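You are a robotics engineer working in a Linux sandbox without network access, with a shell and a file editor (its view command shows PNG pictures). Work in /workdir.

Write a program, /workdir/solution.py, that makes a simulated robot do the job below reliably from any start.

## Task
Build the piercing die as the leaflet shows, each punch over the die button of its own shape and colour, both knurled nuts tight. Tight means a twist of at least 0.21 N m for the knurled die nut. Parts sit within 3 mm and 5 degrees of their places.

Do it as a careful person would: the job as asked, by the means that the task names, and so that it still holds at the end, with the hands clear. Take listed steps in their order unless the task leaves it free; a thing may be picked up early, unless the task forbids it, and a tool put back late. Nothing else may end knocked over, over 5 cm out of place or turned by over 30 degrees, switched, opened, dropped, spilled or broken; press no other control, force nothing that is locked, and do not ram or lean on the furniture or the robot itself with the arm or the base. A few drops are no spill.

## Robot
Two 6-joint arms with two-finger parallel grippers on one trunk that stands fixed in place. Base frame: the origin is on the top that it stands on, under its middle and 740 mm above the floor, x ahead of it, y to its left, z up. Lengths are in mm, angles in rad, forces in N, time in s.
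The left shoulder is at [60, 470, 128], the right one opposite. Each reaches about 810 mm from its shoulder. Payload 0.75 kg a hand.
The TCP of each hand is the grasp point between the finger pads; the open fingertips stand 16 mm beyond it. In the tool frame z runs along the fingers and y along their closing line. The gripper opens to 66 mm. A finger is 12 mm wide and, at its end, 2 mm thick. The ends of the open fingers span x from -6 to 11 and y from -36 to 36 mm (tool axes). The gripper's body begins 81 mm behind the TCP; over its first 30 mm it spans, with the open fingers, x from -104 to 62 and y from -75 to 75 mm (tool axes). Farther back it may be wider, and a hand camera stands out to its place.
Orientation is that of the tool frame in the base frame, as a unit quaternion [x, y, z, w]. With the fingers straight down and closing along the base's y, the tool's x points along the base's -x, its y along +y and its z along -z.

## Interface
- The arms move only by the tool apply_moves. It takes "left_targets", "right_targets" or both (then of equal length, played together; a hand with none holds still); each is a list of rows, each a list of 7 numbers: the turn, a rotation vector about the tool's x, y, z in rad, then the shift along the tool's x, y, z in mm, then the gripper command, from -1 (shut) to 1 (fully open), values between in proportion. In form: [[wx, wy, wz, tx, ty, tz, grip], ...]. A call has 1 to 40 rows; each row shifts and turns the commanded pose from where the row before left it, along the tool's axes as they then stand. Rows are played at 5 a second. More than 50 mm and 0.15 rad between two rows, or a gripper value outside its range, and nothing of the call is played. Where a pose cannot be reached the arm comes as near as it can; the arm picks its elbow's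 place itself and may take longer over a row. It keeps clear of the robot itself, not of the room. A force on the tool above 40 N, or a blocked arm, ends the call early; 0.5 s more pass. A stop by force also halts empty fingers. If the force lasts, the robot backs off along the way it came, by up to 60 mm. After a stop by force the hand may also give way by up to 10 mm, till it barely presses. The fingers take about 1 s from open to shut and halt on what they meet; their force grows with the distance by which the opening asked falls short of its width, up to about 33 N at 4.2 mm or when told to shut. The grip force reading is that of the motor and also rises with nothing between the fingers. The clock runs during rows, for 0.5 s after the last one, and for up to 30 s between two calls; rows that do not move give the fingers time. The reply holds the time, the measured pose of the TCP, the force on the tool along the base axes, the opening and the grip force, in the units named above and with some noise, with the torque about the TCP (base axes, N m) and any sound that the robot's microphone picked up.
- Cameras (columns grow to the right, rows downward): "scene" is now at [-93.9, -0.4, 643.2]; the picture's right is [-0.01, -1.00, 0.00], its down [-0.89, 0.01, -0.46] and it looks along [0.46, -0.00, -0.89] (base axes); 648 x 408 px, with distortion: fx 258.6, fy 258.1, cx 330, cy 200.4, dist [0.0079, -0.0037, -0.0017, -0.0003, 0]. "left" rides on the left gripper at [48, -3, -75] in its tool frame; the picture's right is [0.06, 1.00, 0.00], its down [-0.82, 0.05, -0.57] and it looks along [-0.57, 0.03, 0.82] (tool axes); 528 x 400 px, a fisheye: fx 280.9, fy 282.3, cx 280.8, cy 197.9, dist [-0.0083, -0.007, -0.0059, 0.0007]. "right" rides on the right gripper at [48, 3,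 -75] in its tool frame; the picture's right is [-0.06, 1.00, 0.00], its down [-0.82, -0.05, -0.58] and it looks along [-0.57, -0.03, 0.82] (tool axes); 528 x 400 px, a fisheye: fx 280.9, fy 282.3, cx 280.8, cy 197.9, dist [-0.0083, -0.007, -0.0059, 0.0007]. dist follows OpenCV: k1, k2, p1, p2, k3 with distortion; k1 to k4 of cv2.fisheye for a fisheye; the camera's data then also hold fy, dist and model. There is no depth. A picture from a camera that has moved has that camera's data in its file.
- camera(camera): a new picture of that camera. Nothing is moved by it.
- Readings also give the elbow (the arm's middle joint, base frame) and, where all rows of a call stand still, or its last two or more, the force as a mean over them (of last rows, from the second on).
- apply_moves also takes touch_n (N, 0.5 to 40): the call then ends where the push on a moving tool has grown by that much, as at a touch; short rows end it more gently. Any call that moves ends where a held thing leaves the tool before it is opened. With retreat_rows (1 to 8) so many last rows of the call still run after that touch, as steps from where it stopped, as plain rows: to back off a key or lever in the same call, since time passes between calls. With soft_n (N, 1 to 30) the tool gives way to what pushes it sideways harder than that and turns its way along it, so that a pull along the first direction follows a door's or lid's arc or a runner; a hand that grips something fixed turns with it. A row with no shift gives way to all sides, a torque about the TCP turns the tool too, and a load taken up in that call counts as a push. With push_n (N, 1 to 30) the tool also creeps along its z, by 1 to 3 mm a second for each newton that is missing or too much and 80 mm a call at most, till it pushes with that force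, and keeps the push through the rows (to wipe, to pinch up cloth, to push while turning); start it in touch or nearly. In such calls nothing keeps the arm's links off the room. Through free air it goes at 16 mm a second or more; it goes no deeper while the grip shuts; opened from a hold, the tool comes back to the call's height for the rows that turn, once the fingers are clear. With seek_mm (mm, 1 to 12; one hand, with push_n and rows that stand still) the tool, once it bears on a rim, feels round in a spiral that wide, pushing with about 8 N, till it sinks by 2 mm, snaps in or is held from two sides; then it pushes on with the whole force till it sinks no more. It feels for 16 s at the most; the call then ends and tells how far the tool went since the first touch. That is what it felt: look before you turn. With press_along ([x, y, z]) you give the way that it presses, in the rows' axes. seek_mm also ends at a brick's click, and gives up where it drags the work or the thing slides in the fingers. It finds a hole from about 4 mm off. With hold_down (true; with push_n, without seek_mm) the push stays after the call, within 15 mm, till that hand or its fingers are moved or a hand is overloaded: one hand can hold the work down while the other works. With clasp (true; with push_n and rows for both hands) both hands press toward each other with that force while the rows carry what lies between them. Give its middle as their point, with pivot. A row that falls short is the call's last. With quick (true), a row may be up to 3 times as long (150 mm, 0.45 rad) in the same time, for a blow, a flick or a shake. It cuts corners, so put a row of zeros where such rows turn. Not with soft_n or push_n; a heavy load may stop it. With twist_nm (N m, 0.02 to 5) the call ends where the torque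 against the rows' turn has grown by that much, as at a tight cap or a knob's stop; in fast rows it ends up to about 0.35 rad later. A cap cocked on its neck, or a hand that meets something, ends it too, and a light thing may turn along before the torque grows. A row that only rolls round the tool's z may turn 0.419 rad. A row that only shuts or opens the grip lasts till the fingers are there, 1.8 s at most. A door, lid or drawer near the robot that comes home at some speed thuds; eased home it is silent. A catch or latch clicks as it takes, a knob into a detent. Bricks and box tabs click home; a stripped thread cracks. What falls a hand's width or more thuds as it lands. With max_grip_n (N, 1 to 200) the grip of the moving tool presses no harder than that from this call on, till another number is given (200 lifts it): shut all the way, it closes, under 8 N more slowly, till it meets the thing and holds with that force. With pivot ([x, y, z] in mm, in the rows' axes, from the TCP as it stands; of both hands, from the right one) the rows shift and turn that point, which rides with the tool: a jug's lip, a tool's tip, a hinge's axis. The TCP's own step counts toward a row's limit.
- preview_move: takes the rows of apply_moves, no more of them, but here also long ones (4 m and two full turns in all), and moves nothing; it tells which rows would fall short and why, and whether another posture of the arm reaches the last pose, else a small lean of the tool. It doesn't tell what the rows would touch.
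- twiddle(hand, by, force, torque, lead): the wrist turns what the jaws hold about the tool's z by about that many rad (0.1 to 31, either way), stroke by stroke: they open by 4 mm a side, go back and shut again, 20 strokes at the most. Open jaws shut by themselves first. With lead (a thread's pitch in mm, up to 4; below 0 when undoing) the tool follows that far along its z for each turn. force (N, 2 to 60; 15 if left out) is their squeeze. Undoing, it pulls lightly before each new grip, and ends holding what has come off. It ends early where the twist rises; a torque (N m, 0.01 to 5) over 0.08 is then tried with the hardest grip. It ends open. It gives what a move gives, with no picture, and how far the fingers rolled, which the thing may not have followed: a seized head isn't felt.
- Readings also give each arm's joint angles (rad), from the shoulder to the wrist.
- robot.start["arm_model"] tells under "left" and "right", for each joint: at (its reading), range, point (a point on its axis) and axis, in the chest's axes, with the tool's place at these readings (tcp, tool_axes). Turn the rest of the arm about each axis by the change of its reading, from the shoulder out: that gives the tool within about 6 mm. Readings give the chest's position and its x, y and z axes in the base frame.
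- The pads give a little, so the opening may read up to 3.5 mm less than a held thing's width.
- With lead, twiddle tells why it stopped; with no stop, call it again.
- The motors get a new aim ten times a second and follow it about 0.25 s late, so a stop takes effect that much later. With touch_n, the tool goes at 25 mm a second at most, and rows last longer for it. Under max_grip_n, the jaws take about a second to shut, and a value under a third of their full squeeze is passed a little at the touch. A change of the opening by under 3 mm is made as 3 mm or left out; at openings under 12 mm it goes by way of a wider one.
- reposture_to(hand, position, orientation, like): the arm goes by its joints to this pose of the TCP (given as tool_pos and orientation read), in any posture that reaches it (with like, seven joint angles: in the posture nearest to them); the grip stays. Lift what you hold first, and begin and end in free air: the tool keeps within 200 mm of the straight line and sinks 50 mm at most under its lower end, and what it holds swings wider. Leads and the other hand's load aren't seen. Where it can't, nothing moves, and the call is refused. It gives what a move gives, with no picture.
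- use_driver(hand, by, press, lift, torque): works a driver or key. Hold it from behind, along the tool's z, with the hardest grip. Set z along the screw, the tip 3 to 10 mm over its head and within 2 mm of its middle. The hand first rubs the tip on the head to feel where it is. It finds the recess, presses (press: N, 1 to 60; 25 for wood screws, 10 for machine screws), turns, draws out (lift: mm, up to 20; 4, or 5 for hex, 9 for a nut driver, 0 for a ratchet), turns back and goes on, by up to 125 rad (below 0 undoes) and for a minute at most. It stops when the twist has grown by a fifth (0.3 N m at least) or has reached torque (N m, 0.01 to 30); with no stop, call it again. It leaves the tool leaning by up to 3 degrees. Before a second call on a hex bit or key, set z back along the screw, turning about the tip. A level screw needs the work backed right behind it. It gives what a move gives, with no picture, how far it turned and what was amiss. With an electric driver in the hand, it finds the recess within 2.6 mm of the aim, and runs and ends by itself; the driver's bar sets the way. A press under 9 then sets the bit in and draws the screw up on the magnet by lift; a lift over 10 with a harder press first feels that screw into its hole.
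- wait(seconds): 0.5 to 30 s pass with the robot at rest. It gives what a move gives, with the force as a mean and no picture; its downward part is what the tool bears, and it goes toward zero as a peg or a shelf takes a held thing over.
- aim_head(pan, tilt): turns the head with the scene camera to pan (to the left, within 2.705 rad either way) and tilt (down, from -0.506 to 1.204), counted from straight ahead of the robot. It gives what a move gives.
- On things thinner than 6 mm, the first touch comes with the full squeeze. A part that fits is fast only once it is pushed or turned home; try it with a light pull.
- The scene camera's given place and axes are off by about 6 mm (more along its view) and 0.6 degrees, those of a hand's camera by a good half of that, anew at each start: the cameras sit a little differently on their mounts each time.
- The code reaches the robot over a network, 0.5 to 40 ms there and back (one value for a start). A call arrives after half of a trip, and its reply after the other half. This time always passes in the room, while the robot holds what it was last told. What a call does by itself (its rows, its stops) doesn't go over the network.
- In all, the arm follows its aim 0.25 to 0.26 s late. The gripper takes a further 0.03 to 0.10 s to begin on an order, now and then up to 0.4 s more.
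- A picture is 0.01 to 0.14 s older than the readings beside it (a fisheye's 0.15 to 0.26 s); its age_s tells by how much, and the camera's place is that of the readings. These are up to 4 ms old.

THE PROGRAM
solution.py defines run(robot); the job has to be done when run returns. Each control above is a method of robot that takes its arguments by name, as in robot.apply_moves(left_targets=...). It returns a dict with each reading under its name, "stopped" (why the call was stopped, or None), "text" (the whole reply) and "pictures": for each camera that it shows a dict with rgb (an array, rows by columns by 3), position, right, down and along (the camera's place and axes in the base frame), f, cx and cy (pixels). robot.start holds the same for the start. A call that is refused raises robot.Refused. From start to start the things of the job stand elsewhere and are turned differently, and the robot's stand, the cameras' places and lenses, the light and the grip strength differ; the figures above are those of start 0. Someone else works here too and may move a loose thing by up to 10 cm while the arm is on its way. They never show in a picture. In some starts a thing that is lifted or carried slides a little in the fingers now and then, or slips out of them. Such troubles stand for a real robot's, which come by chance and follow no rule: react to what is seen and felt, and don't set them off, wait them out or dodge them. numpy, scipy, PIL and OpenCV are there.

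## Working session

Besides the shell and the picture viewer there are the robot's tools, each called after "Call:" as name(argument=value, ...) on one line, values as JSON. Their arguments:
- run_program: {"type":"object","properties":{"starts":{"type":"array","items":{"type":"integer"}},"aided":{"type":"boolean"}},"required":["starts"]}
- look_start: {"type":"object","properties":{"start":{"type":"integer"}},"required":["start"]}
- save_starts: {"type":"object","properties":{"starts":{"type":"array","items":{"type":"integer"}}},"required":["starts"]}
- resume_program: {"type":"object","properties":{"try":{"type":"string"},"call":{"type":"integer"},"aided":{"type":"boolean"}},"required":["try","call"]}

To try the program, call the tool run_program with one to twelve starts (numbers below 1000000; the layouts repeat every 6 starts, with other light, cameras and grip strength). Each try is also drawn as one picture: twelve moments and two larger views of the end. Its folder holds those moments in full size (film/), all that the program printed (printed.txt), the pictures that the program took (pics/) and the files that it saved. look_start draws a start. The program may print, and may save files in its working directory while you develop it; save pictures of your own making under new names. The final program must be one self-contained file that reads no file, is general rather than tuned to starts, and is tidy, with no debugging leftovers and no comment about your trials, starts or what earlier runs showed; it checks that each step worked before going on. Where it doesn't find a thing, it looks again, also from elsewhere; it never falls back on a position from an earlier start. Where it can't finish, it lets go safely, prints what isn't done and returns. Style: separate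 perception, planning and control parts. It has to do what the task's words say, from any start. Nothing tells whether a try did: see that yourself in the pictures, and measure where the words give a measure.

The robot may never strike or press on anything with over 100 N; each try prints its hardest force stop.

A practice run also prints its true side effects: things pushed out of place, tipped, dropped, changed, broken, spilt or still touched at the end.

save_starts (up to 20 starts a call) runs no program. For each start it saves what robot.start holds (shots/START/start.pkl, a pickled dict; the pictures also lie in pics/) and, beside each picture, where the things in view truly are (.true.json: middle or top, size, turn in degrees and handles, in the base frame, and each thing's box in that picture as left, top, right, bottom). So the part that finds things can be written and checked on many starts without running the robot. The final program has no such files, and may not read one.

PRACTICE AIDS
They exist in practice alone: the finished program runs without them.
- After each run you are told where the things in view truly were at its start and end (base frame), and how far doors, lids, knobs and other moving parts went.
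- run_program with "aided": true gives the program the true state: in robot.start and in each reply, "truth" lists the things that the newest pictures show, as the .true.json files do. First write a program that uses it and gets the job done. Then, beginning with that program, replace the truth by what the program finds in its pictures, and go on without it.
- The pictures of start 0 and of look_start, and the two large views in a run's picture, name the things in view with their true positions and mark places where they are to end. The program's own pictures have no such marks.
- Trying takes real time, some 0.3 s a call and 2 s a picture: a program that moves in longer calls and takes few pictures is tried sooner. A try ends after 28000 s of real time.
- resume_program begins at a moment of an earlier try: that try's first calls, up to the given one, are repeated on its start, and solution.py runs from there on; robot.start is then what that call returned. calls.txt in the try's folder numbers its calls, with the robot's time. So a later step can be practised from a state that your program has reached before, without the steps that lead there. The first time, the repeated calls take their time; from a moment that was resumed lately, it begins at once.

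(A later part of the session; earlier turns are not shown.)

```bash
cd /workdir && cat src/60_job.py src/35_world.py src/40_planning.py
```

```text
# ====================================================================== job

class Job:
    def __init__(self, robot):
        self.robot = robot
        self.arms = {side: Worker(robot, side) for side in ('left', 'right')}
        self.world = World([arm.kinematics.shoulder for arm in self.arms.values()])
        for arm in self.arms.values():
            arm.world = self.world

    def use(self, side):
        for arm in self.arms.values():
            if arm.side != side:
                arm.park()
        return self.arms.get(side)

    def scene(self):
        self.use(None)
        return View(self.robot.camera(camera='scene')['pictures']['scene'])

    def prepare(self):
        self.world.survey(self.scene())
        for side in self.arms:
            self.use(side).get_bearings()

    def planner(self, thing):
        calibrations = {side: arm.calibration for side, arm in self.arms.items()}
        return Planner(calibrations, thing.kind, self.world.bodies(thing), [other.pose for other in self.world.things])

    def next_pair(self, seats):
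        """The part and the seat to do next: the easiest of the pairing that is easiest in all."""
        kind = seats[0].kind
        seats = [seat for seat in seats if seat.kind is kind]
        things = [thing for thing in self.world.things if thing.kind is kind and not thing.seat]
        if len(seats) == 1:
            return things[0], seats[0]
        costs = [[min([leg.cost for leg in self.planner(thing).plan(thing.pose, self.world.die @ seat.place)], default=99)
                  for thing in things] for seat in seats]
        trace('costs', np.round(costs, 1).tolist())  #dev
        order = min(permutations(range(len(things))), key=lambda order: sum(row[k] for row, k in zip(costs, order)))
        row = min(range(len(seats)), key=lambda row: costs[row][order[row]])
        return things[order[row]], seats[row]

    def fetch(self, thing, goal):
        """Pick a thing up with the arm and the grasp that suit the goal; returns the leg begun."""
        for _ in range(4):
            legs = self.planner(thing).plan(thing.pose, goal)
            if not legs:
                raise Setback(f'no grasp takes the {thing.kind.name} to its place')
            leg, before = legs[0], thing.pose
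            trace('leg', thing.kind.name, leg.side, 'final' if leg.final else show(leg.goal), round(leg.cost, 1), show(thing.pose @ leg.hold @ DOWN))  #dev
            arm = self.use(leg.side)
            arm.look_over(thing, leg.hold, 70)
            change = to_twist(invert(before) @ thing.pose)
            if np.linalg.norm(change[:3]) < 4 and abs(change[5]) < 0.12:
                break
        arm.take(thing, leg.hold, self.world.depth_of(thing))
        return leg

    def fit(self, thing, seat):
        world = self.world
        while True:
            leg = self.fetch(thing, world.die @ seat.place)
            arm = self.arms[leg.side]
            if leg.final:
                break
            arm.set_down(leg.goal)
            arm.let_go()
            arm.withdraw()
            thing.pose, thing.seen_by = leg.goal, None
        aim = arm.approach(seat, leg.goal)
        if seat.kind is NUT:
            arm.screw(seat, aim)
        else:
            arm.lower(seat, arm.enter(seat, aim))
        arm.let_go()
        if seat.kind.closings == 4:
            arm.press_home(aim)
        arm.withdraw()
        thing.pose = aim
        picture = arm.picture()
        world.sight_die(arm, picture)
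        world.examine_seated(arm, picture, thing, aim, spread(0.6, 3, 0.02, 0.04 * bool(seat.kind.turns)))
        thing.seat = seat

    def build(self):
        for seats in STEPS:
            while True:
                left = [seat for seat in seats if not any(thing.seat is seat for thing in self.world.things)]
                if not left:
                    break
                checkpoint(self, left[0].kind.name)  #dev
                self.fit(*self.next_pair(left))
        self.use(None)


def run(robot):
    job = Job(robot)
    job.prepare()
    job.build()

# ==================================================== what is known of the table

STOCK = [seat.kind for seats in STEPS for seat in seats]
RACKED = [PILLAR, PILLAR, *PUNCHES.values()]
GOOD_FIT = 0.45


def levelled(pose, z, height):
    """The upright pose, at that z, that agrees with pose at that height above the thing's foot."""
    return planar(*carry(pose, (0, 0, height))[:2], heading(pose), z)


class Thing:
    """A part, and what is known of its place."""

    def __init__(self, kind, pose):
        self.kind, self.pose = kind, pose
        self.seat = None
        self.seen_by = None

    @property
    def body(self):
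        return Body(self.kind.shape, self.pose)


class World:
    """The die, the rack and the parts.  The die, as the head first saw it, is the reference for all."""

    def __init__(self, shoulders):
        self.robot = Body(robot_shape(shoulders), np.eye(4))
        self.die = self.rack = None
        self.things = []
        self.pin_scores = np.zeros(2)

    def bodies(self, *without):
        fixed = [self.robot, Body(BASE.shape, self.die), Body(RACK.shape, self.rack)]
        return fixed + [thing.body for thing in self.things if thing not in without]

    def near(self, pose, *without):
        return [body for body in self.bodies(*without)[1:] if distance(body.pose, pose) < 190]

    def depth_of(self, thing):
        """How far a thing has to be drawn straight up before it is free."""
        if any(distance(thing.pose, self.rack @ socket) < 14 for socket in RACK_SOCKETS):
            return RACK.shape.height - thing.pose[2, 3]
        seats = [seat for seats in STEPS for seat in seats if seat.kind is thing.kind
                 and np.linalg.norm((self.die @ seat.place - thing.pose)[:2, 3]) < 14]
        return max([seat.place[2, 3] + seat.entry - thing.pose[2, 3] for seat in seats] + [0.0])

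    def survey(self, view):
        survey = Survey(view, [self.robot])
        finds = survey.share_out([BASE]) + survey.share_out([RACK, STRIPPER, PLATE, SHOE])
        self.die = next(find.pose for find in finds if find.kind is BASE)
        self.rack = next(find.pose for find in finds if find.kind is RACK)
        finds += survey.rack_contents(self.rack, RACKED)
        finds += survey.share_out([SPRING, SPRING, NUT, NUT, *BUTTONS.values()])
        self.things = [Thing(find.kind, find.pose) for find in finds if find.kind.width]

    def sight_die(self, arm, picture):
        """Teach an arm where it truly is, from a picture that shows the die."""
        view, tool = arm.view(picture), arm.pose
        others = self.near(self.die)[1:]
        fit = locate(view, BASE.shape, self.die, arm.calibration.doubt(arm.joints, self.die), others)
        trace_fit('die', view, BASE.shape, self.die, fit, others)  #dev
        if fit.quality < GOOD_FIT or fit.count < 40:
            return None
        arm.calibration.learn(arm.joints, self.die @ invert(fit.pose) @ tool, self.die, fit.information)
        arm.carry_load()
        return fit

    def weigh_pins(self, view):
        """Gather evidence on which of the die's long sides the pins are."""
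        for k, die in enumerate((self.die, self.die @ turn(z=np.pi))):
            fit = align(view, BASE.shape, die, die, die, spread(0.3, 0.3, 0.001, 0.001), reaches=(2,))
            self.pin_scores[k] += np.sum(fit.scores.get('pin', 0))

    def orient_die(self):
        trace('pins', self.pin_scores)  #dev
        if self.pin_scores[1] > self.pin_scores[0]:
            self.die, self.pin_scores = self.die @ turn(z=np.pi), self.pin_scores[::-1]

    def examine(self, arm, picture, thing):
        """Find a resting thing near where it is believed to be; returns its pose as the arm reckons it, or None."""
        kind, view = thing.kind, arm.view(picture)
        pivot = frame(position=carry(thing.pose, kind.shape.middle))
        size = np.ptp(kind.shape.corners, axis=0)[:2].max()
        spins = [0.0]
        if thing.seen_by == arm.side:
            doubt = spread(1.5, 0, 0, min(0.04, 2 / size) * bool(kind.turns))
        else:
            doubt = spread(5, 0, 0, min(0.12, 8 / size) * bool(kind.turns))
            spins = {1: [0.0, np.pi], 4: [0.0, -np.pi / 6, np.pi / 6]}.get(kind.turns, spins)
        covariance, others = doubt + arm.calibration.doubt(arm.joints, pivot), self.near(thing.pose, thing)
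        fits = [locate(view, kind.shape, thing.pose @ turn(z=spin), covariance, others, pivot) for spin in spins]
        fit = max(fits, key=lambda fit: fit.quality + label_score(fit, 'pin', 'round', 'cross', 'shank'))
        if len(fits) > 1: trace('examine', kind.name, [(round(f.quality, 2), round(label_score(f, 'pin', 'round', 'cross', 'shank'), 2)) for f in fits])  #dev
        trace_fit(kind.name, view, kind.shape, thing.pose, fit, others)  #dev
        if fit.quality < GOOD_FIT:
            return None
        thing.pose, thing.seen_by = levelled(fit.pose, thing.pose[2, 3], kind.shape.height), arm.side
        return fit.pose

    def examine_load(self, arm, picture):
        """Find how the held thing sits in the fingers; returns whether it shows there.

        One picture tells depth poorly, so depth and lean are kept from the grasp unless they are seen to change.
        """
        kind, view, tool = arm.load.kind, arm.view(picture), arm.pose
        pivot = tool @ shift(TIP_X, 0, TIP_Z - 4)
        spin = 0.05 if kind.turns and not kind.closings else 0.008
        held, looked = arm.grasp
        free = locate(view, kind.shape, tool @ (held if looked is None else looked),
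                      np.diag(np.array([1.5, 0.7, 2.0, 0.008, 0.04, spin]) ** 2), pivot=pivot)
        trace_fit('free ' + kind.name, view, kind.shape, tool @ held, free, ())  #dev
        if free.quality < GOOD_FIT:
            return False
        if looked is None:
            looked = invert(tool) @ free.pose
        slide = to_twist(invert(pivot) @ free.pose @ invert(tool @ looked) @ pivot)
        if np.abs(slide / (1.5, 9, 1.6, 1, 0.025, 1)).max() > 1:
            trace('SLID', slide[:3], slide[3:] / DEG)  #dev
            held, looked = invert(tool) @ about(pivot, slide) @ tool @ held, invert(tool) @ free.pose
        fit = align(view, kind.shape, free.pose, tool @ held, pivot, np.diag(np.array([1, 0.7, 0.1, 0.004, 0.008, spin]) ** 2))
        trace_fit('held ' + kind.name, view, kind.shape, tool @ held, fit, ())  #dev
        arm.grasp, arm.held = (held, looked), invert(tool) @ fit.pose
        arm.carry_load()
        return True

    def examine_seated(self, arm, picture, thing, place, covariance):
        """Find a thing in the die; returns its pose, or None."""
        view, others = arm.view(picture), self.near(self.die, thing)
        fit = locate(view, thing.kind.shape, place, covariance, others)
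        trace_fit('seated ' + thing.kind.name, view, thing.kind.shape, place, fit, others)  #dev
        return fit.pose if fit.quality > GOOD_FIT and fit.count > 20 else None

    def play(self, arm, picture, seat):
        """How far the parts that guide a seat's part lie from their places, as a motion of the seat."""
        leading = PILLAR if seat.kind in (SPRING, PLATE) else PLATE
        guides = [thing for thing in self.things if thing.seat and thing.kind is leading
                  and (seat.kind is not SPRING or distance(thing.seat.place, seat.place) < 40)]
        twists = []
        for guide in guides:
            doubt = spread(0.2, 0.05, 0.008, 0) if leading is PILLAR else spread(0.8, 0.1, 0.001, 0.005)
            place = self.die @ guide.seat.place
            pose = self.examine_seated(arm, picture, guide, place, doubt)
            if pose is not None:
                guide.pose = levelled(pose, place[2, 3], guide.kind.shape.height)
            twists.append([*(guide.pose - place)[:3, 3], 0, 0, wrap(heading(guide.pose) - heading(place)) * (leading is PLATE)])
        return about(frame(position=self.die[:3, 3]), np.mean(twists, 0)) if twists else np.eye(4)

# ================================================================= planning

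OPEN_GAP = 66.0
DOWN = turn(y=np.pi)
FINGER_SECTIONS = np.array([(16, -1.6, 8.4, 0, 2.5), (-22, -16, 16.5, 3.7, 19), (-38, -22, 20, 5.3, 23),
                            (-46, -27, 33, 5.5, 27), (-70, -27, 33, 5.5, 27)])
HAND_BOXES = [((-33, 33), (-76, 76), (-115, -70)), ((-38, 38), (-40, 40), (-235, -115)),
              ((38, 66), (-14, 14), (-100, -68)), ((-104, -33), (-30, 30), (-125, -81))]
TRANSIT_MARGIN, TRANSIT_HEADROOM = 14, 22


def hand_at(place, lean=0.0):
    """The tool's pose with its fingertips at place, pointing down and leaning about their closing line."""
    return place @ DOWN @ turn(y=lean) @ shift(-TIP_X, 0, -TIP_Z)


def looking_at(point, reach, yaw, lean=0.0):
    """The tool's pose that shows a point from that far off, in the part of the picture free of fingers."""
    axes = planar(0, 0, yaw) @ DOWN @ turn(y=lean)
    return shift(*point) @ axes @ shift(reach * np.sin(0.3) - 48, 0, 75 - reach * np.cos(0.3))


def between(start, end, stride=25.0, swing=0.12):
    """Evenly spaced poses from just after start to end."""
    vector = vector_of(start[:3, :3].T @ end[:3, :3])
    count = int(max(1, np.ceil(distance(start, end) / stride), np.ceil(np.linalg.norm(vector) / swing)))
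    return [frame(start[:3, :3] @ rotation_of(vector * share), start[:3, 3] + share * (end - start)[:3, 3])
            for share in np.arange(1, count + 1) / count]


def box_points(spans, spacing):
    axes = [np.linspace(low, high, int(np.ceil((high - low) / spacing)) + 1) for low, high in spans]
    points = np.stack(np.meshgrid(*axes, indexing='ij'), -1).reshape(-1, 3)
    return points[((points == points.min(0)) | (points == points.max(0))).any(1)]


@lru_cache(maxsize=64)
def hand_points(gap):
    """Points on the outside of the hand, in the tool's frame."""
    points = [box_points(spans, 12) for spans in HAND_BOXES]
    for z in np.arange(16, -70, -4.0):
        x0, x1, y0, y1 = (np.interp(-z, -FINGER_SECTIONS[:, 0], column) for column in FINGER_SECTIONS.T[1:])
        for side in SIDES:
            points.append(box_points(((x0, x1), (y0 + gap / 2, y1 + gap / 2), (z, z)), 6) * (1, side, 1))
    return np.vstack(points)


def load_points(kind, held):
    """Points on the outside of a held part, in the tool's frame."""
    return carry(held, np.vstack([kind.shape.fixed_edges.points[::3], kind.shape.corners]))


def pole_gap(points):
    """How near some points come to the head's pole, which leans back."""
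    ahead = points[:, 0] - 24 + 0.12 * np.maximum(points[:, 2] - 80, 0)
    return np.hypot(np.maximum(ahead, 0), np.maximum(np.abs(points[:, 1]) - 23, 0)).min()


class Chart:
    """How high things stand above each spot of the table."""

    FINE = 2

    def __init__(self, bodies):
        self.heights = np.zeros(np.multiply(GRID.shape[:2], self.FINE), np.uint8)
        solids = [carry(pose, solid.corners) for shape, pose in bodies for solid in shape.solids]
        for corners in sorted(solids, key=lambda corners: corners[:, 2].max()):
            if corners[:, 2].max() < 255:
                paint(self.heights, cells(corners)[:, ::-1] * self.FINE, round(corners[:, 2].max()))
        self._grown = {}

    def shortfall(self, points, margin):
        """By how much some points would have to rise to clear all that lies within margin of them."""
        if margin not in self._grown:
            self._grown[margin] = cv2.dilate(self.heights, disc(round(margin / CELL * self.FINE)))
        at = np.clip(np.round(cells(points) * self.FINE).astype(int), 0, np.subtract(self.heights.shape, 1))
        return float((self._grown[margin][at[:, 0], at[:, 1]] - points[:, 2]).max())

    def lift(self, pose, points):
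        """How far to raise the tool from pose for it to travel freely."""
        return max(0.0, self.shortfall(carry(pose, points), TRANSIT_MARGIN) + TRANSIT_HEADROOM)


def posture(calibration, target):
    """The joints that put the tool at target with room to spare, or None."""
    kinematics = calibration.kinematics
    if kinematics.stretch(target) > 0.985:
        return None
    joints = calibration.solve(target, kinematics.seed(target))
    if joints is None or np.abs(joints[3]) > 1.3 or joints[4] < 0.2:
        return None
    return joints if (joints > kinematics.limits[:, 0] + 0.1).all() and (joints < kinematics.limits[:, 1] - 0.1).all() else None


def drawn_in(calibration, pose, stretch=0.96):
    """The pose, moved toward the shoulder until the arm needs no more than that share of its length."""
    kinematics = calibration.kinematics
    inward = (kinematics.shoulder - pose[:3, 3]) * (1, 1, 0)
    for _ in range(30):
        if kinematics.stretch(pose) > stretch:
            pose = shift(*(0.015 * inward)) @ pose
    return pose


def swing(calibration, postures):
    """The tool's poses as the joints go evenly through some postures."""
    poses = []
    for start, end in zip(postures, postures[1:]):
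        count = int(np.ceil(np.abs((end - start) / (0.055, 0.06, 0.07, 0.1, 0.1, 0.11)).max() + 1e-6))
        poses += [calibration.pose(start + (end - start) * k / count) for k in range(1, count + 1)]
    return poses


def routes(calibration, start, target, chart, points):
    """Ways for the tool from start to target: straight up, across by the joints, straight down."""
    clear = [shift(z=chart.lift(pose, points)) @ pose for pose in (start, target)]
    room = min(25, min(pole_gap(carry(pose, points)) for pose in (start, target)) - 2)
    for detour, (rise, stretch) in product((0, 70, 140), ((0, 0.985), (25, 0.96), (55, 0.96), (95, 0.96), (25, 0.85),
                                                         (70, 0.85), (70, 0.75), (130, 0.8))):
        top = max(pose[2, 3] for pose in clear) + rise
        raised = [drawn_in(calibration, shift(x=detour * (pose[0, 3] < 150), z=top - pose[2, 3] if rise else 0) @ pose, stretch)
                  for pose in clear]
        postures = [posture(calibration, pose) for pose in raised]
        if any(joints is None for joints in postures):
            continue
        across = between(clear[0], raised[0]) + swing(calibration, postures) + between(raised[1], clear[1])
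        swept = [carry(pose, points) for pose in across]
        if all(chart.shortfall(at, TRANSIT_MARGIN - 3) < 6 - TRANSIT_HEADROOM and pole_gap(at) > room for at in swept):
            poses = [start, *between(start, clear[0], 15), *across, *between(clear[1], target, 15)]
            yield [pose for before, pose in zip(poses, poses[1:]) if not np.allclose(before, pose, atol=2e-3)] or [target]


# A leg carries a part to goal; hold is the tool's pose in the part's frame.
Leg = namedtuple('Leg', 'side hold goal final cost')
BEARINGS = 24
LEANS = np.array([0, -10, 10, -20, 20, -30, 30, -45, 45]) * DEG
RELAY_COST = 7.0


def grip_opening(kind):
    return kind.width + 12


def hold_of(kind, bearing, lean):
    place = planar(0, 0, bearing * 2 * np.pi / BEARINGS, kind.tips + 4 * abs(np.sin(lean)))
    return hand_at(place, lean) @ shift(x=TIP_X if kind is NUT else 0)


class Planner:
    """Chooses arm and grasp for a part, and a stop on the table if no single grasp will do."""

    def __init__(self, calibrations, kind, others, places):
        self.calibrations, self.kind = calibrations, kind
        self.table_top = np.zeros(GRID.shape[:2], np.float32)
        paint(self.table_top, np.vstack([cells([pose[:3, 3] for pose in places]), cells(np.zeros((1, 3)))])[:, ::-1], 1)
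        self.chart = Chart(others)
        self.hand = hand_points(grip_opening(kind))
        self.frontier = max(pose[0, 3] for pose in places) + 75
        self.bearings = range(0, BEARINGS, BEARINGS // kind.closings if kind.closings else 1)

    def cost(self, side, pose, hold):
        """How awkward it is for an arm to hold the part like that at pose; inf if it can't."""
        calibration, tool = self.calibrations[side], pose @ hold
        slant = np.arccos(np.clip(-tool[2, 2], -1, 1))
        if slant > 48 * DEG or abs(tool[2, 1]) > 0.1 or calibration.kinematics.stretch(tool) > 0.975:
            return np.inf
        points = carry(tool, self.hand)
        gap = pole_gap(points)
        if gap < 12 or self.chart.shortfall(points, 1.5) > -1:
            return np.inf
        loaded = np.vstack([self.hand, load_points(self.kind, invert(hold))])
        clear = shift(z=max(self.chart.lift(tool, loaded), 45)) @ tool
        if posture(calibration, clear) is None:
            return np.inf
        joints = posture(calibration, tool)
        if joints is None:
            return np.inf
        pivots = calibration.kinematics.chain(joints)[1]
        gap = min(gap, pole_gap(np.linspace(pivots[2], pivots[4], 12)) - 30)
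        tight = sum(cost for margin, cost in ((4, 3), (7, 1), (12, 0.4)) if self.chart.shortfall(points, margin) > 0)
        sideways = np.hypot(*(carry(invert(pose), carry(tool, (48, 0, -75)))[:2]))
        return (tight + (slant / (20 * DEG)) ** 2 + (max(0, calibration.kinematics.stretch(clear) - 0.86) / 0.06) ** 2
                + (max(0, 35 - gap) / 12) ** 2 + (max(0, 45 - sideways) / 12) ** 2 + 0.03 * joints[5] ** 2
                + 2 * joints[3] ** 2 + (max(0, points[:, 0].max() - self.frontier) / 25) ** 2)

    def table(self, pose, leans):
        """The cost of every grasp on the part at pose."""
        costs = {(side, bearing, lean): self.cost(side, pose, hold_of(self.kind, bearing, lean))
                 for side in self.calibrations for bearing in self.bearings for lean in leans}
        return {grasp: cost for grasp, cost in costs.items() if np.isfinite(cost)}

    def legs(self, takes, goal, puts, final):
        """All legs that join a way of taking the part with a way of putting it at goal, the best first."""
        period = BEARINGS // self.kind.turns if self.kind.turns else 1
        best = {}
        for (side, bearing, lean), cost in puts.items():
            key = side, bearing % period, lean
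            best[key] = min(best.get(key, (np.inf, 0)), (cost, bearing))
        legs = []
        for (side, bearing, lean), cost in takes.items():
            if (side, bearing % period, lean) in best:
                more, ending = best[side, bearing % period, lean]
                spin = turn(z=(ending - bearing) * 2 * np.pi / BEARINGS)
                legs.append(Leg(side, hold_of(self.kind, bearing, lean), goal @ spin, final, cost + more))
        return sorted(legs, key=lambda leg: leg.cost)

    def spots(self, pose, goal, count=3):
        """Free places on the table, in easy reach of both arms, where the part could be stood."""
        footprint = load_points(self.kind, np.eye(4)) * (1, 1, 0)
        first, last = heading(pose), heading(goal)
        yaws = [first + share * wrap(last - first) for share in (0.5, 0.25, 0.75)] if self.kind.closings == 2 else [last]
        spots = []
        for x, y, yaw in product(range(90, 360, 15), range(-270, 271, 15), yaws):
            spot = planar(x, y, yaw)
            points = carry(spot, footprint)
            rows, columns = np.round(cells(points)).astype(int).T
            if self.table_top[rows, columns].mean() > 0.6 and self.chart.shortfall(points, 12) <= 0:
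                reach = max(distance(spot, frame(position=calibration.kinematics.shoulder))
                            for calibration in self.calibrations.values())
                crowding = sum(30 for margin in (20, 30) if self.chart.shortfall(points, margin) > 0)
                spots.append((reach + crowding + max(0, 120 - pole_gap(points)), spot))
        chosen = []
        for _, spot in sorted(spots, key=lambda pair: pair[0]):
            if len(chosen) < count and all(distance(spot, other) > 50 or abs(heading(invert(other) @ spot)) > 0.3 for other in chosen):
                chosen.append(spot)
        return chosen

    def plan(self, pose, goal):
        """First legs for getting the part from pose to goal, the best first."""
        legs = self.legs(self.table(pose, LEANS[:1]), goal, self.table(goal, LEANS[:1]), True)
        if legs and legs[0].cost < 0.7:
            return legs
        takes = self.table(pose, LEANS)
        puts = self.table(goal, LEANS[:1] if self.kind is NUT else LEANS)
        legs = self.legs(takes, goal, puts, True)
        relay = RELAY_COST * (2 if self.kind.shape.height > 2 * self.kind.width else 1)
        if not legs or legs[0].cost > relay + 1:
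            for spot in self.spots(pose, goal):
                stops = self.table(spot, LEANS)
                onward = self.legs(stops, goal, puts, True)
                if onward:
                    legs += [leg._replace(cost=leg.cost + relay + onward[0].cost)
                             for leg in self.legs(takes, spot, stops, False)]
        return sorted(legs, key=lambda leg: leg.cost)
```

```bash
cd /workdir && cat src/30_arm.py dev/hooks.py dev/build.py dev/lib.py; cat runs/015_start3/log.txt | cut -c1-300
```

```text
# ================================================================ arm model

JOINTS = [0, 1, 3, 4, 5, 6]


class Kinematics:
    """The arm as its motors tell it."""

    def __init__(self, start, side):
        model = start['arm_model'][side]
        chest = frame(np.array(start['chest axes']).T, start['chest position'])
        self.rest = np.array(model['at'])[JOINTS]
        self.limits = np.array(model['range'])[JOINTS]
        self.points = carry(chest, np.array(model['point'])[JOINTS])
        axes = np.array(model['axis'])[JOINTS] @ chest[:3, :3].T
        self.axes = axes / np.linalg.norm(axes, axis=1)[:, None]
        self.tool = chest @ frame(nearest_rotation(np.array(model['tool_axes']).T), model['tcp'])
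        self.shoulder = self.points[1]
        self.wrist = carry(invert(self.tool), self.points[4])
        self.span = np.linalg.norm(self.points[2] - self.points[1]) + np.linalg.norm(self.points[4] - self.points[2])

    def chain(self, joints):
        """The tool's pose, and a point on and the direction of each joint's axis."""
        rotation, offset = np.eye(3), np.zeros(3)
        points, axes = np.empty((6, 3)), np.empty((6, 3))
        for k, angle in enumerate(joints - self.rest):
            points[k], axes[k] = rotation @ self.points[k] + offset, rotation @ self.axes[k]
            rotation = rotation @ rotation_of(self.axes[k] * angle)
            offset = points[k] - rotation @ self.points[k]
        return frame(rotation, offset) @ self.tool, points, axes

    def pose(self, joints):
        return self.chain(joints)[0]

    def solve(self, target, seed):
        """The joints nearest to seed that put the tool at target, or None."""
        joints = np.array(seed, float)
        for _ in range(40):
            pose, points, axes = self.chain(joints)
            miss = np.r_[target[:3, 3] - pose[:3, 3], vector_of(target[:3, :3] @ pose[:3, :3].T)]
            if np.abs(miss[:3]).max() < 0.003 and np.abs(miss[3:]).max() < 2e-5:
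                return joints
            jacobian = np.vstack([np.cross(axes, pose[:3, 3] - points).T, axes.T])
            step = np.linalg.solve(jacobian + 1e-9 * np.eye(6), miss)
            joints += step * min(1, 0.4 / np.abs(step).max())
        return None

    def reconcile(self, reading, joints):
        """The joints that agree best with both rounded readings, the tool's pose and the joints' angles."""
        pose, points, axes = self.chain(joints)
        jacobian = np.vstack([np.cross(axes, pose[:3, 3] - points).T / 0.08, axes.T / 0.001])
        miss = np.r_[(reading - pose)[:3, 3] / 0.08, vector_of(reading[:3, :3] @ pose[:3, :3].T) / 0.001]
        return joints + np.linalg.solve(jacobian.T @ jacobian + np.eye(6) / 0.0004 ** 2, jacobian.T @ miss)

    def stretch(self, target):
        """The share of its full length that the arm needs to put the tool at target."""
        return np.linalg.norm(carry(target, self.wrist) - self.shoulder) / self.span

    def seed(self, target):
        """An elbow-up posture with the hand hanging down near target."""
        out = carry(target, self.wrist) - self.shoulder
        sense = self.axes[0][2]
        swing = np.arctan2(out[1], out[0])
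        roll = sense * wrap(swing - heading(target))
        return np.array([sense * swing, 0.1, 1.5, 0.0, 1.55, roll])

    def levers(self, joints, point):
        """Torque on each joint, in N m, per newton that pulls a point in the tool's frame down."""
        pose, points, axes = self.chain(joints)
        return np.cross(axes, carry(pose, point) - points) @ -UP / 1000

    def burden(self, joints, payload):
        """Rough torque on each joint from the arm's own weight and a payload in kg, in N m."""
        pose, points, axes = self.chain(joints)
        masses = ((2, 0.9, 0.3 * points[1] + 0.7 * points[2]), (3, 0.5, (points[2] + points[3]) / 2),
                  (4, 0.4, (points[3] + points[4]) / 2), (6, 0.8, carry(pose, (-10, 0, -110))),
                  (6, payload, carry(pose, (0, 0, TIP_Z))))
        torque = np.zeros(6)
        for count, mass, centre in masses:
            lever = centre - points[:count]
            torque[:count] += (axes[:count, 1] * lever[:, 0] - axes[:count, 0] * lever[:, 1]) * mass * 0.00981
        return torque


Sighting = namedtuple('Sighting', 'joints burden tool pivot information visit')


class Calibration:
    """Where the tool truly is, learnt from pictures of things whose place is known.

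    The unknowns are the joints' offsets, their give under the arm's weight, a twist
    at the arm's foot, one at the tool, and a small one that holds for the present visit only.
    """

    DOUBT = np.r_[0.025, 0.025, 0.025, 0.05, 0.05, 0.05, 1e-6, 0.001, 0.002, 0.008, 0.008, 1e-6,
                  7, 7, 1.0, 0.002, 0.002, 0.025, 1.2, 1.2, 2.0, 0.007, 0.007, 0.007,
                  0.35, 0.35, 0.35, 0.002, 0.002, 0.002]

    def __init__(self, kinematics):
        self.kinematics = kinematics
        self.centre = np.eye(4)
        self.payload = 0.0
        self.values = np.zeros(len(self.DOUBT))
        self.covariance = np.diag(self.DOUBT ** 2)
        self.sightings = []
        self.visit = 0

    def burden(self, joints):
        return self.kinematics.burden(joints, self.payload)

    def _bend(self, burden):
        return self.values[:6] + self.values[6:12] * burden

    def _foot(self, present=True):
        return about(self.centre, self.values[12:18] + present * self.values[24:])

    def _pose(self, joints, burden, present):
        flange = self.kinematics.pose(joints + self._bend(burden))
        return self._foot(present) @ flange @ from_twist(self.values[18:24])

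    def pose(self, joints):
        return self._pose(joints, self.burden(joints), True)

    def solve(self, target, seed):
        """The readings at which the tool truly is at target, or None."""
        flange = invert(self._foot()) @ target @ invert(from_twist(self.values[18:24]))
        bent = self.kinematics.solve(flange, seed + self.values[:6])
        return None if bent is None else bent - self._bend(self.burden(bent - self.values[:6]))

    def _jacobian(self, joints, burden, pivot, present):
        pose, points, axes = self.kinematics.chain(joints + self._bend(burden))
        screws = np.vstack([np.cross(points, axes).T, axes.T])
        foot = adjoint(self.centre)
        return adjoint(invert(pivot)) @ np.hstack([screws, screws * burden, foot, adjoint(pose), foot * present])

    def motion(self, joints, pivot):
        """The tool's twist, in pivot's axes, per unit of each joint."""
        return self._jacobian(joints, self.burden(joints), pivot, True)[:, :6]

    def doubt(self, joints, pivot):
        """Covariance, in pivot's axes, of the error of pose(joints)."""
        jacobian = self._jacobian(joints, self.burden(joints), pivot, True)
        return jacobian @ self.covariance @ jacobian.T + spread(0.4, 0.4, 0.002, 0.002)

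    def new_visit(self):
        self.visit += 1
        self.values[24:] = 0
        self._refit()

    def learn(self, joints, tool, pivot, information):
        self.sightings.append(Sighting(joints, self.burden(joints), tool, pivot, information, self.visit))
        self.sightings = self.sightings[:10] + self.sightings[10:][-30:]
        self._refit()

    def _refit(self):
        for _ in range(3 if len(self.sightings) < 10 else 2):
            normal = np.diag(self.DOUBT ** -2.0)
            pull = -normal @ self.values
            for joints, burden, tool, pivot, information, visit in self.sightings:
                present = visit == self.visit
                slop = spread(0.25, 0.3, 0.0012, 0.0008) if present else spread(0.45, 0.5, 0.0025, 0.002)
                weight = information @ np.linalg.inv(np.eye(6) + slop @ information)
                miss = to_twist(invert(pivot) @ tool @ invert(self._pose(joints, burden, present)) @ pivot)
                if len(self.sightings) > 4:
                    weight = weight / max(1.0, miss @ weight @ miss / 25)
                jacobian = self._jacobian(joints, burden, pivot, present)
                normal += jacobian.T @ weight @ jacobian
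                pull += jacobian.T @ weight @ miss
            self.covariance = np.linalg.inv(normal)
            self.values += self.covariance @ pull


class Friction:
    """By how much each joint's command has to lead it.

    The lead is a sag plus a band on the side of travel; both grow with the joint's load.
    Columns: sag, sag per N m, band, band per N m.
    """

    USUAL_LOAD = np.array([0, 6.3, 3.7, 0, 0, 0])
    GUESS = np.array([[-2, 0, 2.8, 0], [-15, -6.5, 18, 3.5], [-3, -7, 7, 1],
                      [10, 0, 3.5, 0], [-1, -10, 4, 0], [-4, 0, 3.5, 0]]) * 1e-3
    DOUBT = np.array([[2, 0, 1, 0], [8, 2, 4, 1.2], [5, 3, 2, 1],
                      [6, 8, 1.5, 0], [5, 8, 1.5, 0], [4, 0, 1.5, 0]]) * 1e-3
    SCATTER = np.array([1.4, 2.0, 2.2, 2.0, 2.0, 2.2]) * 1e-3

    def __init__(self):
        self.values = self.GUESS.copy()
        self.covariance = np.array([np.diag(row ** 2) for row in self.DOUBT])

    def state(self):
        return self.values.copy(), self.covariance.copy()

    def restore(self, state):
        self.values, self.covariance = state

    def _terms(self, burden, directions):
        load = burden - self.USUAL_LOAD
        return np.c_[np.ones(6), load, directions, directions * load]

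    def lead(self, burden, directions):
        return (self._terms(burden, directions) * self.values).sum(1)

    def learn(self, burden, directions, lead, stuck):
        """Take in the lead at which each driven joint came to rest; a stuck one needs more than that."""
        terms = self._terms(burden, directions)
        surprises = lead - self.lead(burden, directions)
        for k in np.flatnonzero(directions):
            if stuck[k] and surprises[k] * directions[k] < 0:
                continue
            covariance = self.covariance[k] + np.diag(np.array([0.55, 0, 0.25, 0]) * self.SCATTER[k]) ** 2
            gain = covariance @ terms[k] / (terms[k] @ covariance @ terms[k] + self.SCATTER[k] ** 2)
            self.values[k] += gain * (surprises[k] + stuck[k] * directions[k] * 0.001)
            self.covariance[k] = covariance - np.outer(gain, terms[k] @ covariance)
        self.values[:, 2] = np.clip(self.values[:, 2], 0.4 * self.GUESS[:, 2], 2 * self.GUESS[:, 2])

# ---- dev hooks
import pickle as _pk, time as _tm, os as _os, traceback as _tb
np.set_printoptions(precision=2,suppress=True,linewidth=200)
_SAID=set();_LOG=[None];_SPY=[None];_T0=_tm.time();_NF=[0]
def show(M): return np.r_[M[:3,3],np.degrees(vector_of(M[:3,:3]))].round(1)
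class Spy:
    def __init__(s,robot,n=0): s._r=robot;s.start=robot.start;s.Refused=robot.Refused;s.n=n;s.truth=None;s.t=0
    def __getattr__(s,k):
        f=getattr(s._r,k)
        def g(**a):
            try: r=f(**a)
            except s.Refused as e: trace('REFUSED',k,e);raise
            s.n+=1;s.truth=r.get('truth',s.truth);s.t=r.get('time_s',s.t)
            if k=='preview_move' and 'every row' not in r['text']: trace('preview',r['text'][:200])
            return r
        return g
def trace(*a):
    if _SPY[0] is None:
        if _os.environ.get('TRACE'): print(*a)
        return
    if _LOG[0] is None:_LOG[0]=open('log.txt','w',buffering=1)
    _LOG[0].write(f'{_SPY[0].n} '+' '.join(str(x) for x in a)+'\n')
def tell(r): return [l for l in r['text'].splitlines() if not any(l.startswith(k) for k in('time_s','left_','right_','chest','head pan','left joints','right joints','truth'))]
def trace_arm(a,tag,target,point):
    trace(tag,carry(a.pose,point)-carry(target,point),np.degrees(vector_of(a.pose[:3,:3]@target[:3,:3].T)).round(1),'lead',((a.aim-a.joints)*1e3).round().astype(int),'F',np.round(a.reply[a.side+'_force']).astype(int))
def trace_fit(tag,view,shape,expected,fit,others):
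    if _SPY[0] is None: return
    _NF[0]+=1;d=to_twist(frame(fit.pose[:3,:3]@expected[:3,:3].T,carry(fit.pose,shape.middle)-carry(expected,shape.middle)));d[3:]/=DEG
    trace(f'fit#{_NF[0]}',tag,round(fit.quality,2),fit.count,d.round(1))
    _os.makedirs('dbg',exist_ok=True)
    _pk.dump(dict(tag=tag,pic=cv2.imencode('.png',view.picture['rgb'])[1],meta={k:v for k,v in view.picture.items() if k!='rgb'},pose=view.pose,expected=expected,fit=fit.pose,q=fit.quality,shape=_name(shape),screens=[(getattr(b.shape,'gap',None),b.pose) for b in view.screens],others=[(_name(b.shape),b.pose) for b in others],n=_SPY[0].n),open(f'dbg/{_NF[0]:04d}.pkl','wb'))
_KINDS={k.name:k for k in [BASE,RACK,*STOCK]};_SEATS=[s for ss in STEPS for s in ss]
def _name(shape): return next((n for n,k in _KINDS.items() if k.shape is shape),None)
_fs=finger_shape
def finger_shape(gap):
    s=_fs(gap);s.gap=gap;return s
class _P(_pk.Pickler):
    def persistent_id(s,o):
        if isinstance(o,Spy): return ('robot',)
        if isinstance(o,type) and globals().get(o.__name__) is o: return ('g',o.__name__)
        if isinstance(o,Kind): return ('k',o.name)
        if isinstance(o,Seat): return ('s',[i for i,x in enumerate(_SEATS) if x is o][0])
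class _U(_pk.Unpickler):
    def persistent_load(s,p): return _SPY[0] if p[0]=='robot' else globals()[p[1]] if p[0]=='g' else _KINDS[p[1]] if p[0]=='k' else _SEATS[p[1]]
def checkpoint(job,name):
    if _SPY[0] is None: return
    for t in _SPY[0].truth or ():
        if t['centre'][2]>24 and abs(t['centre'][0]-job.world.die[0,3])<25 and abs(t['centre'][1]-job.world.die[1,3])<110 and t['name'] not in _SAID: _SAID.add(t['name']);trace('TRUTH',t['name'],t['centre'],t['foot_top_z'],t['yaw'],t['tilt'])
    trace('CHECKPOINT',name,f'robot {_SPY[0].t:.0f}s real {_tm.time()-_T0:.0f}s');_P(open(f'ck_{_SPY[0].n}.pkl','wb')).dump(job)
    if STOP_AT and name.startswith(STOP_AT): raise KeyboardInterrupt
_run=run
def run(robot):
    try:
        if RESUME:
            _SPY[0]=Spy(robot,int(RESUME.split('_')[-1][:-4]));job=_U(open(RESUME,'rb')).load();RESUMED(job)
        else:
            _SPY[0]=Spy(robot);_run(_SPY[0])
    except KeyboardInterrupt: pass
    except Exception: trace(_tb.format_exc());print(_tb.format_exc()[-400:])
    trace('END',f'robot {_SPY[0].t:.0f}s real {_tm.time()-_T0:.0f}s');print('END',_SPY[0].n,f'{_tm.time()-_T0:.0f}s')
def RESUMED(job): job.build()
"""python3 dev/build.py final | dev [RUN CALL] [stop=NAME] [extra=FILE]"""
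import sys,glob
a=[x for x in sys.argv[1:] if '=' not in x];o=dict(x.split('=') for x in sys.argv[1:] if '=' in x)
src='\n\n\n'.join(open(f).read().strip('\n') for f in sorted(glob.glob('/workdir/src/*.py')))+'\n'
if a[0]=='final': src=''.join(l for l in src.splitlines(True) if not l.rstrip().endswith('#dev'))
else:
    src+=open('/workdir/dev/hooks.py').read()+f"\nRESUME={repr(f'/workdir/runs/{a[1]}/ck_{a[2]}.pkl') if len(a)>1 else None}\nSTOP_AT={o.get('stop')!r}\n"
    if 'extra' in o: src+=open(o['extra']).read()
compile(src,'s','exec');open(o.get('out','/workdir/solution.py'),'w').write(src)
"""dev helper: loads all src modules into one namespace"""
import glob as _g, pickle, sys, time
for _f in sorted(_g.glob('/workdir/src/*.py')): exec(compile(open(_f).read(),_f,'exec'))
exec(open('/workdir/dev/hooks.py').read());RESUME=STOP_AT=None
np.set_printoptions(precision=2,suppress=True,linewidth=200)
def overlay(view,bodies,s=2,others=()):
    im=cv2.resize(view.picture['rgb'],None,fx=s,fy=s,interpolation=cv2.INTER_CUBIC)
    for b in bodies:
        seen=view.edges_of(b[0],b[1],[o for o in [*bodies,*others] if o is not b])
        for u in seen.pixels: cv2.circle(im,tuple(np.round(((u+.5)*s-.5)*8).astype(int)),6,(255,0,255),-1,cv2.LINE_AA,3)
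    return im
def crop(view,body,others=(),size=260,margin=12,extra=()):
    lo,hi=body[0].bounds;c=np.array([[x,y,z] for x in(lo[0],hi[0]) for y in(lo[1],hi[1]) for z in(lo[2],hi[2])])
    uv=np.clip(view.project(carry(body[1],c)),0,(527,399) if view.image.shape[1]==528 else (647,407));m=(uv.min(0)+uv.max(0))/2;r=(uv.max(0)-uv.min(0)).max()/2+margin;s=size/(2*r)
    im=cv2.warpAffine(view.picture['rgb'],np.array([[s,0,size/2-s*m[0]],[0,s,size/2-s*m[1]]]),(size,size),flags=cv2.INTER_CUBIC)
    for b,col in [(body,(255,0,255))]+[(e,(0,255,255)) for e in extra]:
        for u in view.edges_of(b[0],b[1],[o for o in (*others,body) if o is not b and o[1] is not b[1]]).pixels: cv2.circle(im,tuple(np.round(((u-m)*s+size/2)*8).astype(int)),6,col,-1,cv2.LINE_AA,3)
    return im
def tile(ims,cols,f='/workdir/pics/m.png'):
    ims=list(ims);cols=min(cols,len(ims))
    while len(ims)%cols: ims.append(np.zeros_like(ims[0]))
    cv2.imwrite(f,np.vstack([np.hstack(ims[i:i+cols]) for i in range(0,len(ims),cols)])[...,::-1])
def put(im,t,y=12): cv2.putText(im,t,(3,y),0,.42,(0,0,0),3);cv2.putText(im,t,(3,y),0,.42,(255,255,0),1);return im
def rtool(r,h): return frame(quaternion_rotation(r[h+'_orientation']),r[h+'_tool_pos'])
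def show(M): return np.r_[M[:3,3],np.degrees(vector_of(M[:3,:3]))].round(2)

def load_fit(run,k):
    d=pickle.load(open(f'/workdir/runs/{run}/dbg/{k:04d}.pkl','rb'));pic=dict(d['meta'],rgb=cv2.imdecode(d['pic'],1))
    d['view']=View(pic,d['pose'],[Body(finger_shape(g),p) for g,p in d['screens'] if g is not None]);d['others']=[Body(_KINDS[n].shape,p) for n,p in d['others'] if n];d['kind']=_KINDS[d['shape']];d['shape']=d['kind'].shape;return d
def load_job(run,n):
    import lib;return _U(open(f'/workdir/runs/{run}/ck_{n}.pkl','rb')).load()
718 CHECKPOINT nut robot 0s real 648s
718 costs [[6.9, 99.0], [2.7, 0.0]]
718 leg nut right final 0.0 [  59.8 -255.9   26.    -0.    -0.    90. ]
722 fit#1 nut 0.84 130 [-0.5 -0.7 -0.2 -0.  -0.  -0. ]
724 fit#2 nut 0.79 133 [ 0.2 -0.3  0.3 -0.   0.   0. ]
728 fit#3 nut 0.73 134 [ 0.1 -0.2  0.2 -0.   0.   0. ]
732 grasp [-0.14 -0.72 -1.05] [-0.4 -0.1  0.3] lead [ 19 -21 -62   6 149   8] F [-1  9 -9]
734 gap 26.3
735 fit#4 free nut 0.75 122 [ 0.1  0.6 -0.3 -0.2 -0.  -0. ]
735 fit#5 held nut 0.74 125 [ 0.1  0.4 -0.  -0.1 -0.  -0. ]
739 fit#6 free nut 0.72 122 [ 0.2  0.8 -0.6 -1.4 -0.   0. ]
739 fit#7 held nut 0.68 123 [ 0.1  0.4 -0.  -0.   0.  -0. ]
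739 fit#8 die 0.87 220 [-0.3  0.2 -0.  -0.1  0.  -0.1]
739 fit#9 seated punch plate 0.28 63 [ 0.6  0.6  0.  -0.   0.  -0.1]
741 fit#10 free nut 0.68 123 [ 0.1  0.7 -0.5 -1.5 -0.1 -0. ]
741 fit#11 held nut 0.65 123 [ 0.1  0.3  0.  -0.   0.  -0. ]
741 fit#12 die 0.89 213 [-0.1 -0.1 -0.  -0.1  0.   0. ]
741 fit#13 seated punch plate 0.55 73 [-0.2 -3.5 -0.   0.   0.  -0.1]
748 nut on [-0.2   1.2   4.53] [-0.   0.1 -2.5] lead [ 21  72 -99 -16  99  22] F [ -2 -14  -2]
749 nut on [0.84 2.64 3.05] [-0.1 -0.1 -2.5] lead [ 20  68 -94 -12 100  22] F [ -3 -14  -5]
752 rebase ['stops so far: 4, the hardest at 48 N'] [-0.  -0.1  0.5 -0.  -0.1  0. ]
752 twiddle ['stops so far: 4, the hardest at 48 N', 'fingers rolled: 2.827', 'strokes: 4'] 65.8
752 after [  0.73  -0.97 -24.34] [  3.3   0.2 171.9] lead [ 0 -2  0  0  0  0] F [0 0 4]
753 [([45.0, -101.0, 10.0], [0.0, 19.0], 76.0, 0), ([159.0, -65.0, 102.0], [90.0, 114.0], -66.0, 7)]
755 rebase ['stops so far: 4, the hardest at 48 N'] [-0.2 -0.2  1.   0.  -0.2 -0. ]
755 twiddle ['stops so far: 4, the hardest at 48 N', 'fingers rolled: 0.593', 'strokes: 3'] 66.0
755 after [  0.1   -0.38 -45.85] [  4.9   2.2 170.9] lead [ 0 -2  0  0  0  0] F [0 1 5]
756 [([45.0, -101.0, 10.0], [0.0, 19.0], 76.0, 0), ([160.0, -65.0, 102.0], [90.0, 113.0], -93.0, 7)]
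758 rebase ['stops so far: 4, the hardest at 48 N'] [ 0.1  0.1  0.2 -0.  -0.1  0.4]
758 twiddle ['stops so far: 4, the hardest at 48 N', 'fingers rolled: 0.977', 'strokes: 3', 'stopped: the arm has no room for the strokes'] 21.4
758 after [ -2.09  -0.85 -46.59] [  -6.2   -1.7 -169. ] lead [ 0  0  0  1  0 -6] F [-1 -1  6]
759 [([45.0, -101.0, 10.0], [0.0, 19.0], 76.0, 0), ([160.0, -65.0, 101.0], [89.0, 113.0], -153.0, 7)]
764 fit#14 die 0.97 128 [-0.2  0.4 -0.   0.1  0.  -0.1]
764 fit#15 seated nut 0.45 116 [-0.5  0.2 -4.1  0.1 -0.2 -0. ]
764 TRUTH die pillar [160.0, -87.0, 55.0] [4.0, 106.0] -125.0 2
764 TRUTH cross die button [160.0, -33.0, 26.0] [12.0, 40.0] 0.0 26
764 TRUTH pillar spring [160.0, 84.0, 45.0] [22.0, 68.0] -59.0 2
764 TRUTH punch plate [159.0, -4.0, 81.0] [45.0, 116.0] -90.0 7
764 TRUTH knurled die nut [159.0, -65.0, 101.0] [89.0, 113.0] -154.0 7
764 CHECKPOINT nut robot 1087s real 863s
764 leg nut left final 6.9 [ 43.5 -92.2  26.   -0.    0.  -45. ]
766 Traceback (most recent call last):
  File "solution.py", line 2049, in run
    _SPY[0]=Spy(robot,int(RESUME.split('_')[-1][:-4]));job=_U(open(RESUME,'rb')).load();RESUMED(job)
                                                                                        ~~~~~~~^^^^^
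  File "solution.py", line 2061, in RESUMED
    job.build()
    ~~~~~~~~~^^
  File "solution.py", line 1986, in build
    self.fit(*self.next_pair(left))
    ~~~~~~~~^^^^^^^^^^^^^^^^^^^^^^^
  File "solution.py", line 1956, in fit
    leg = self.fetch(thing, world.die @ seat.place)
  File "solution.py", line 1946, in fetch
    arm.look_over(thing, leg.hold, 70)
    ~~~~~~~~~~~~~^^^^^^^^^^^^^^^^^^^^^
  File "solution.py", line 1751, in look_over
    self.travel(target)
    ~~~~~~~~~~~^^^^^^^^
  File "solution.py", line 1705, in travel
    raise Setback(f'the {self.side} arm finds no way')
<run_path>.Setback: the left arm finds no way

766 END robot 1094s real 869s
```

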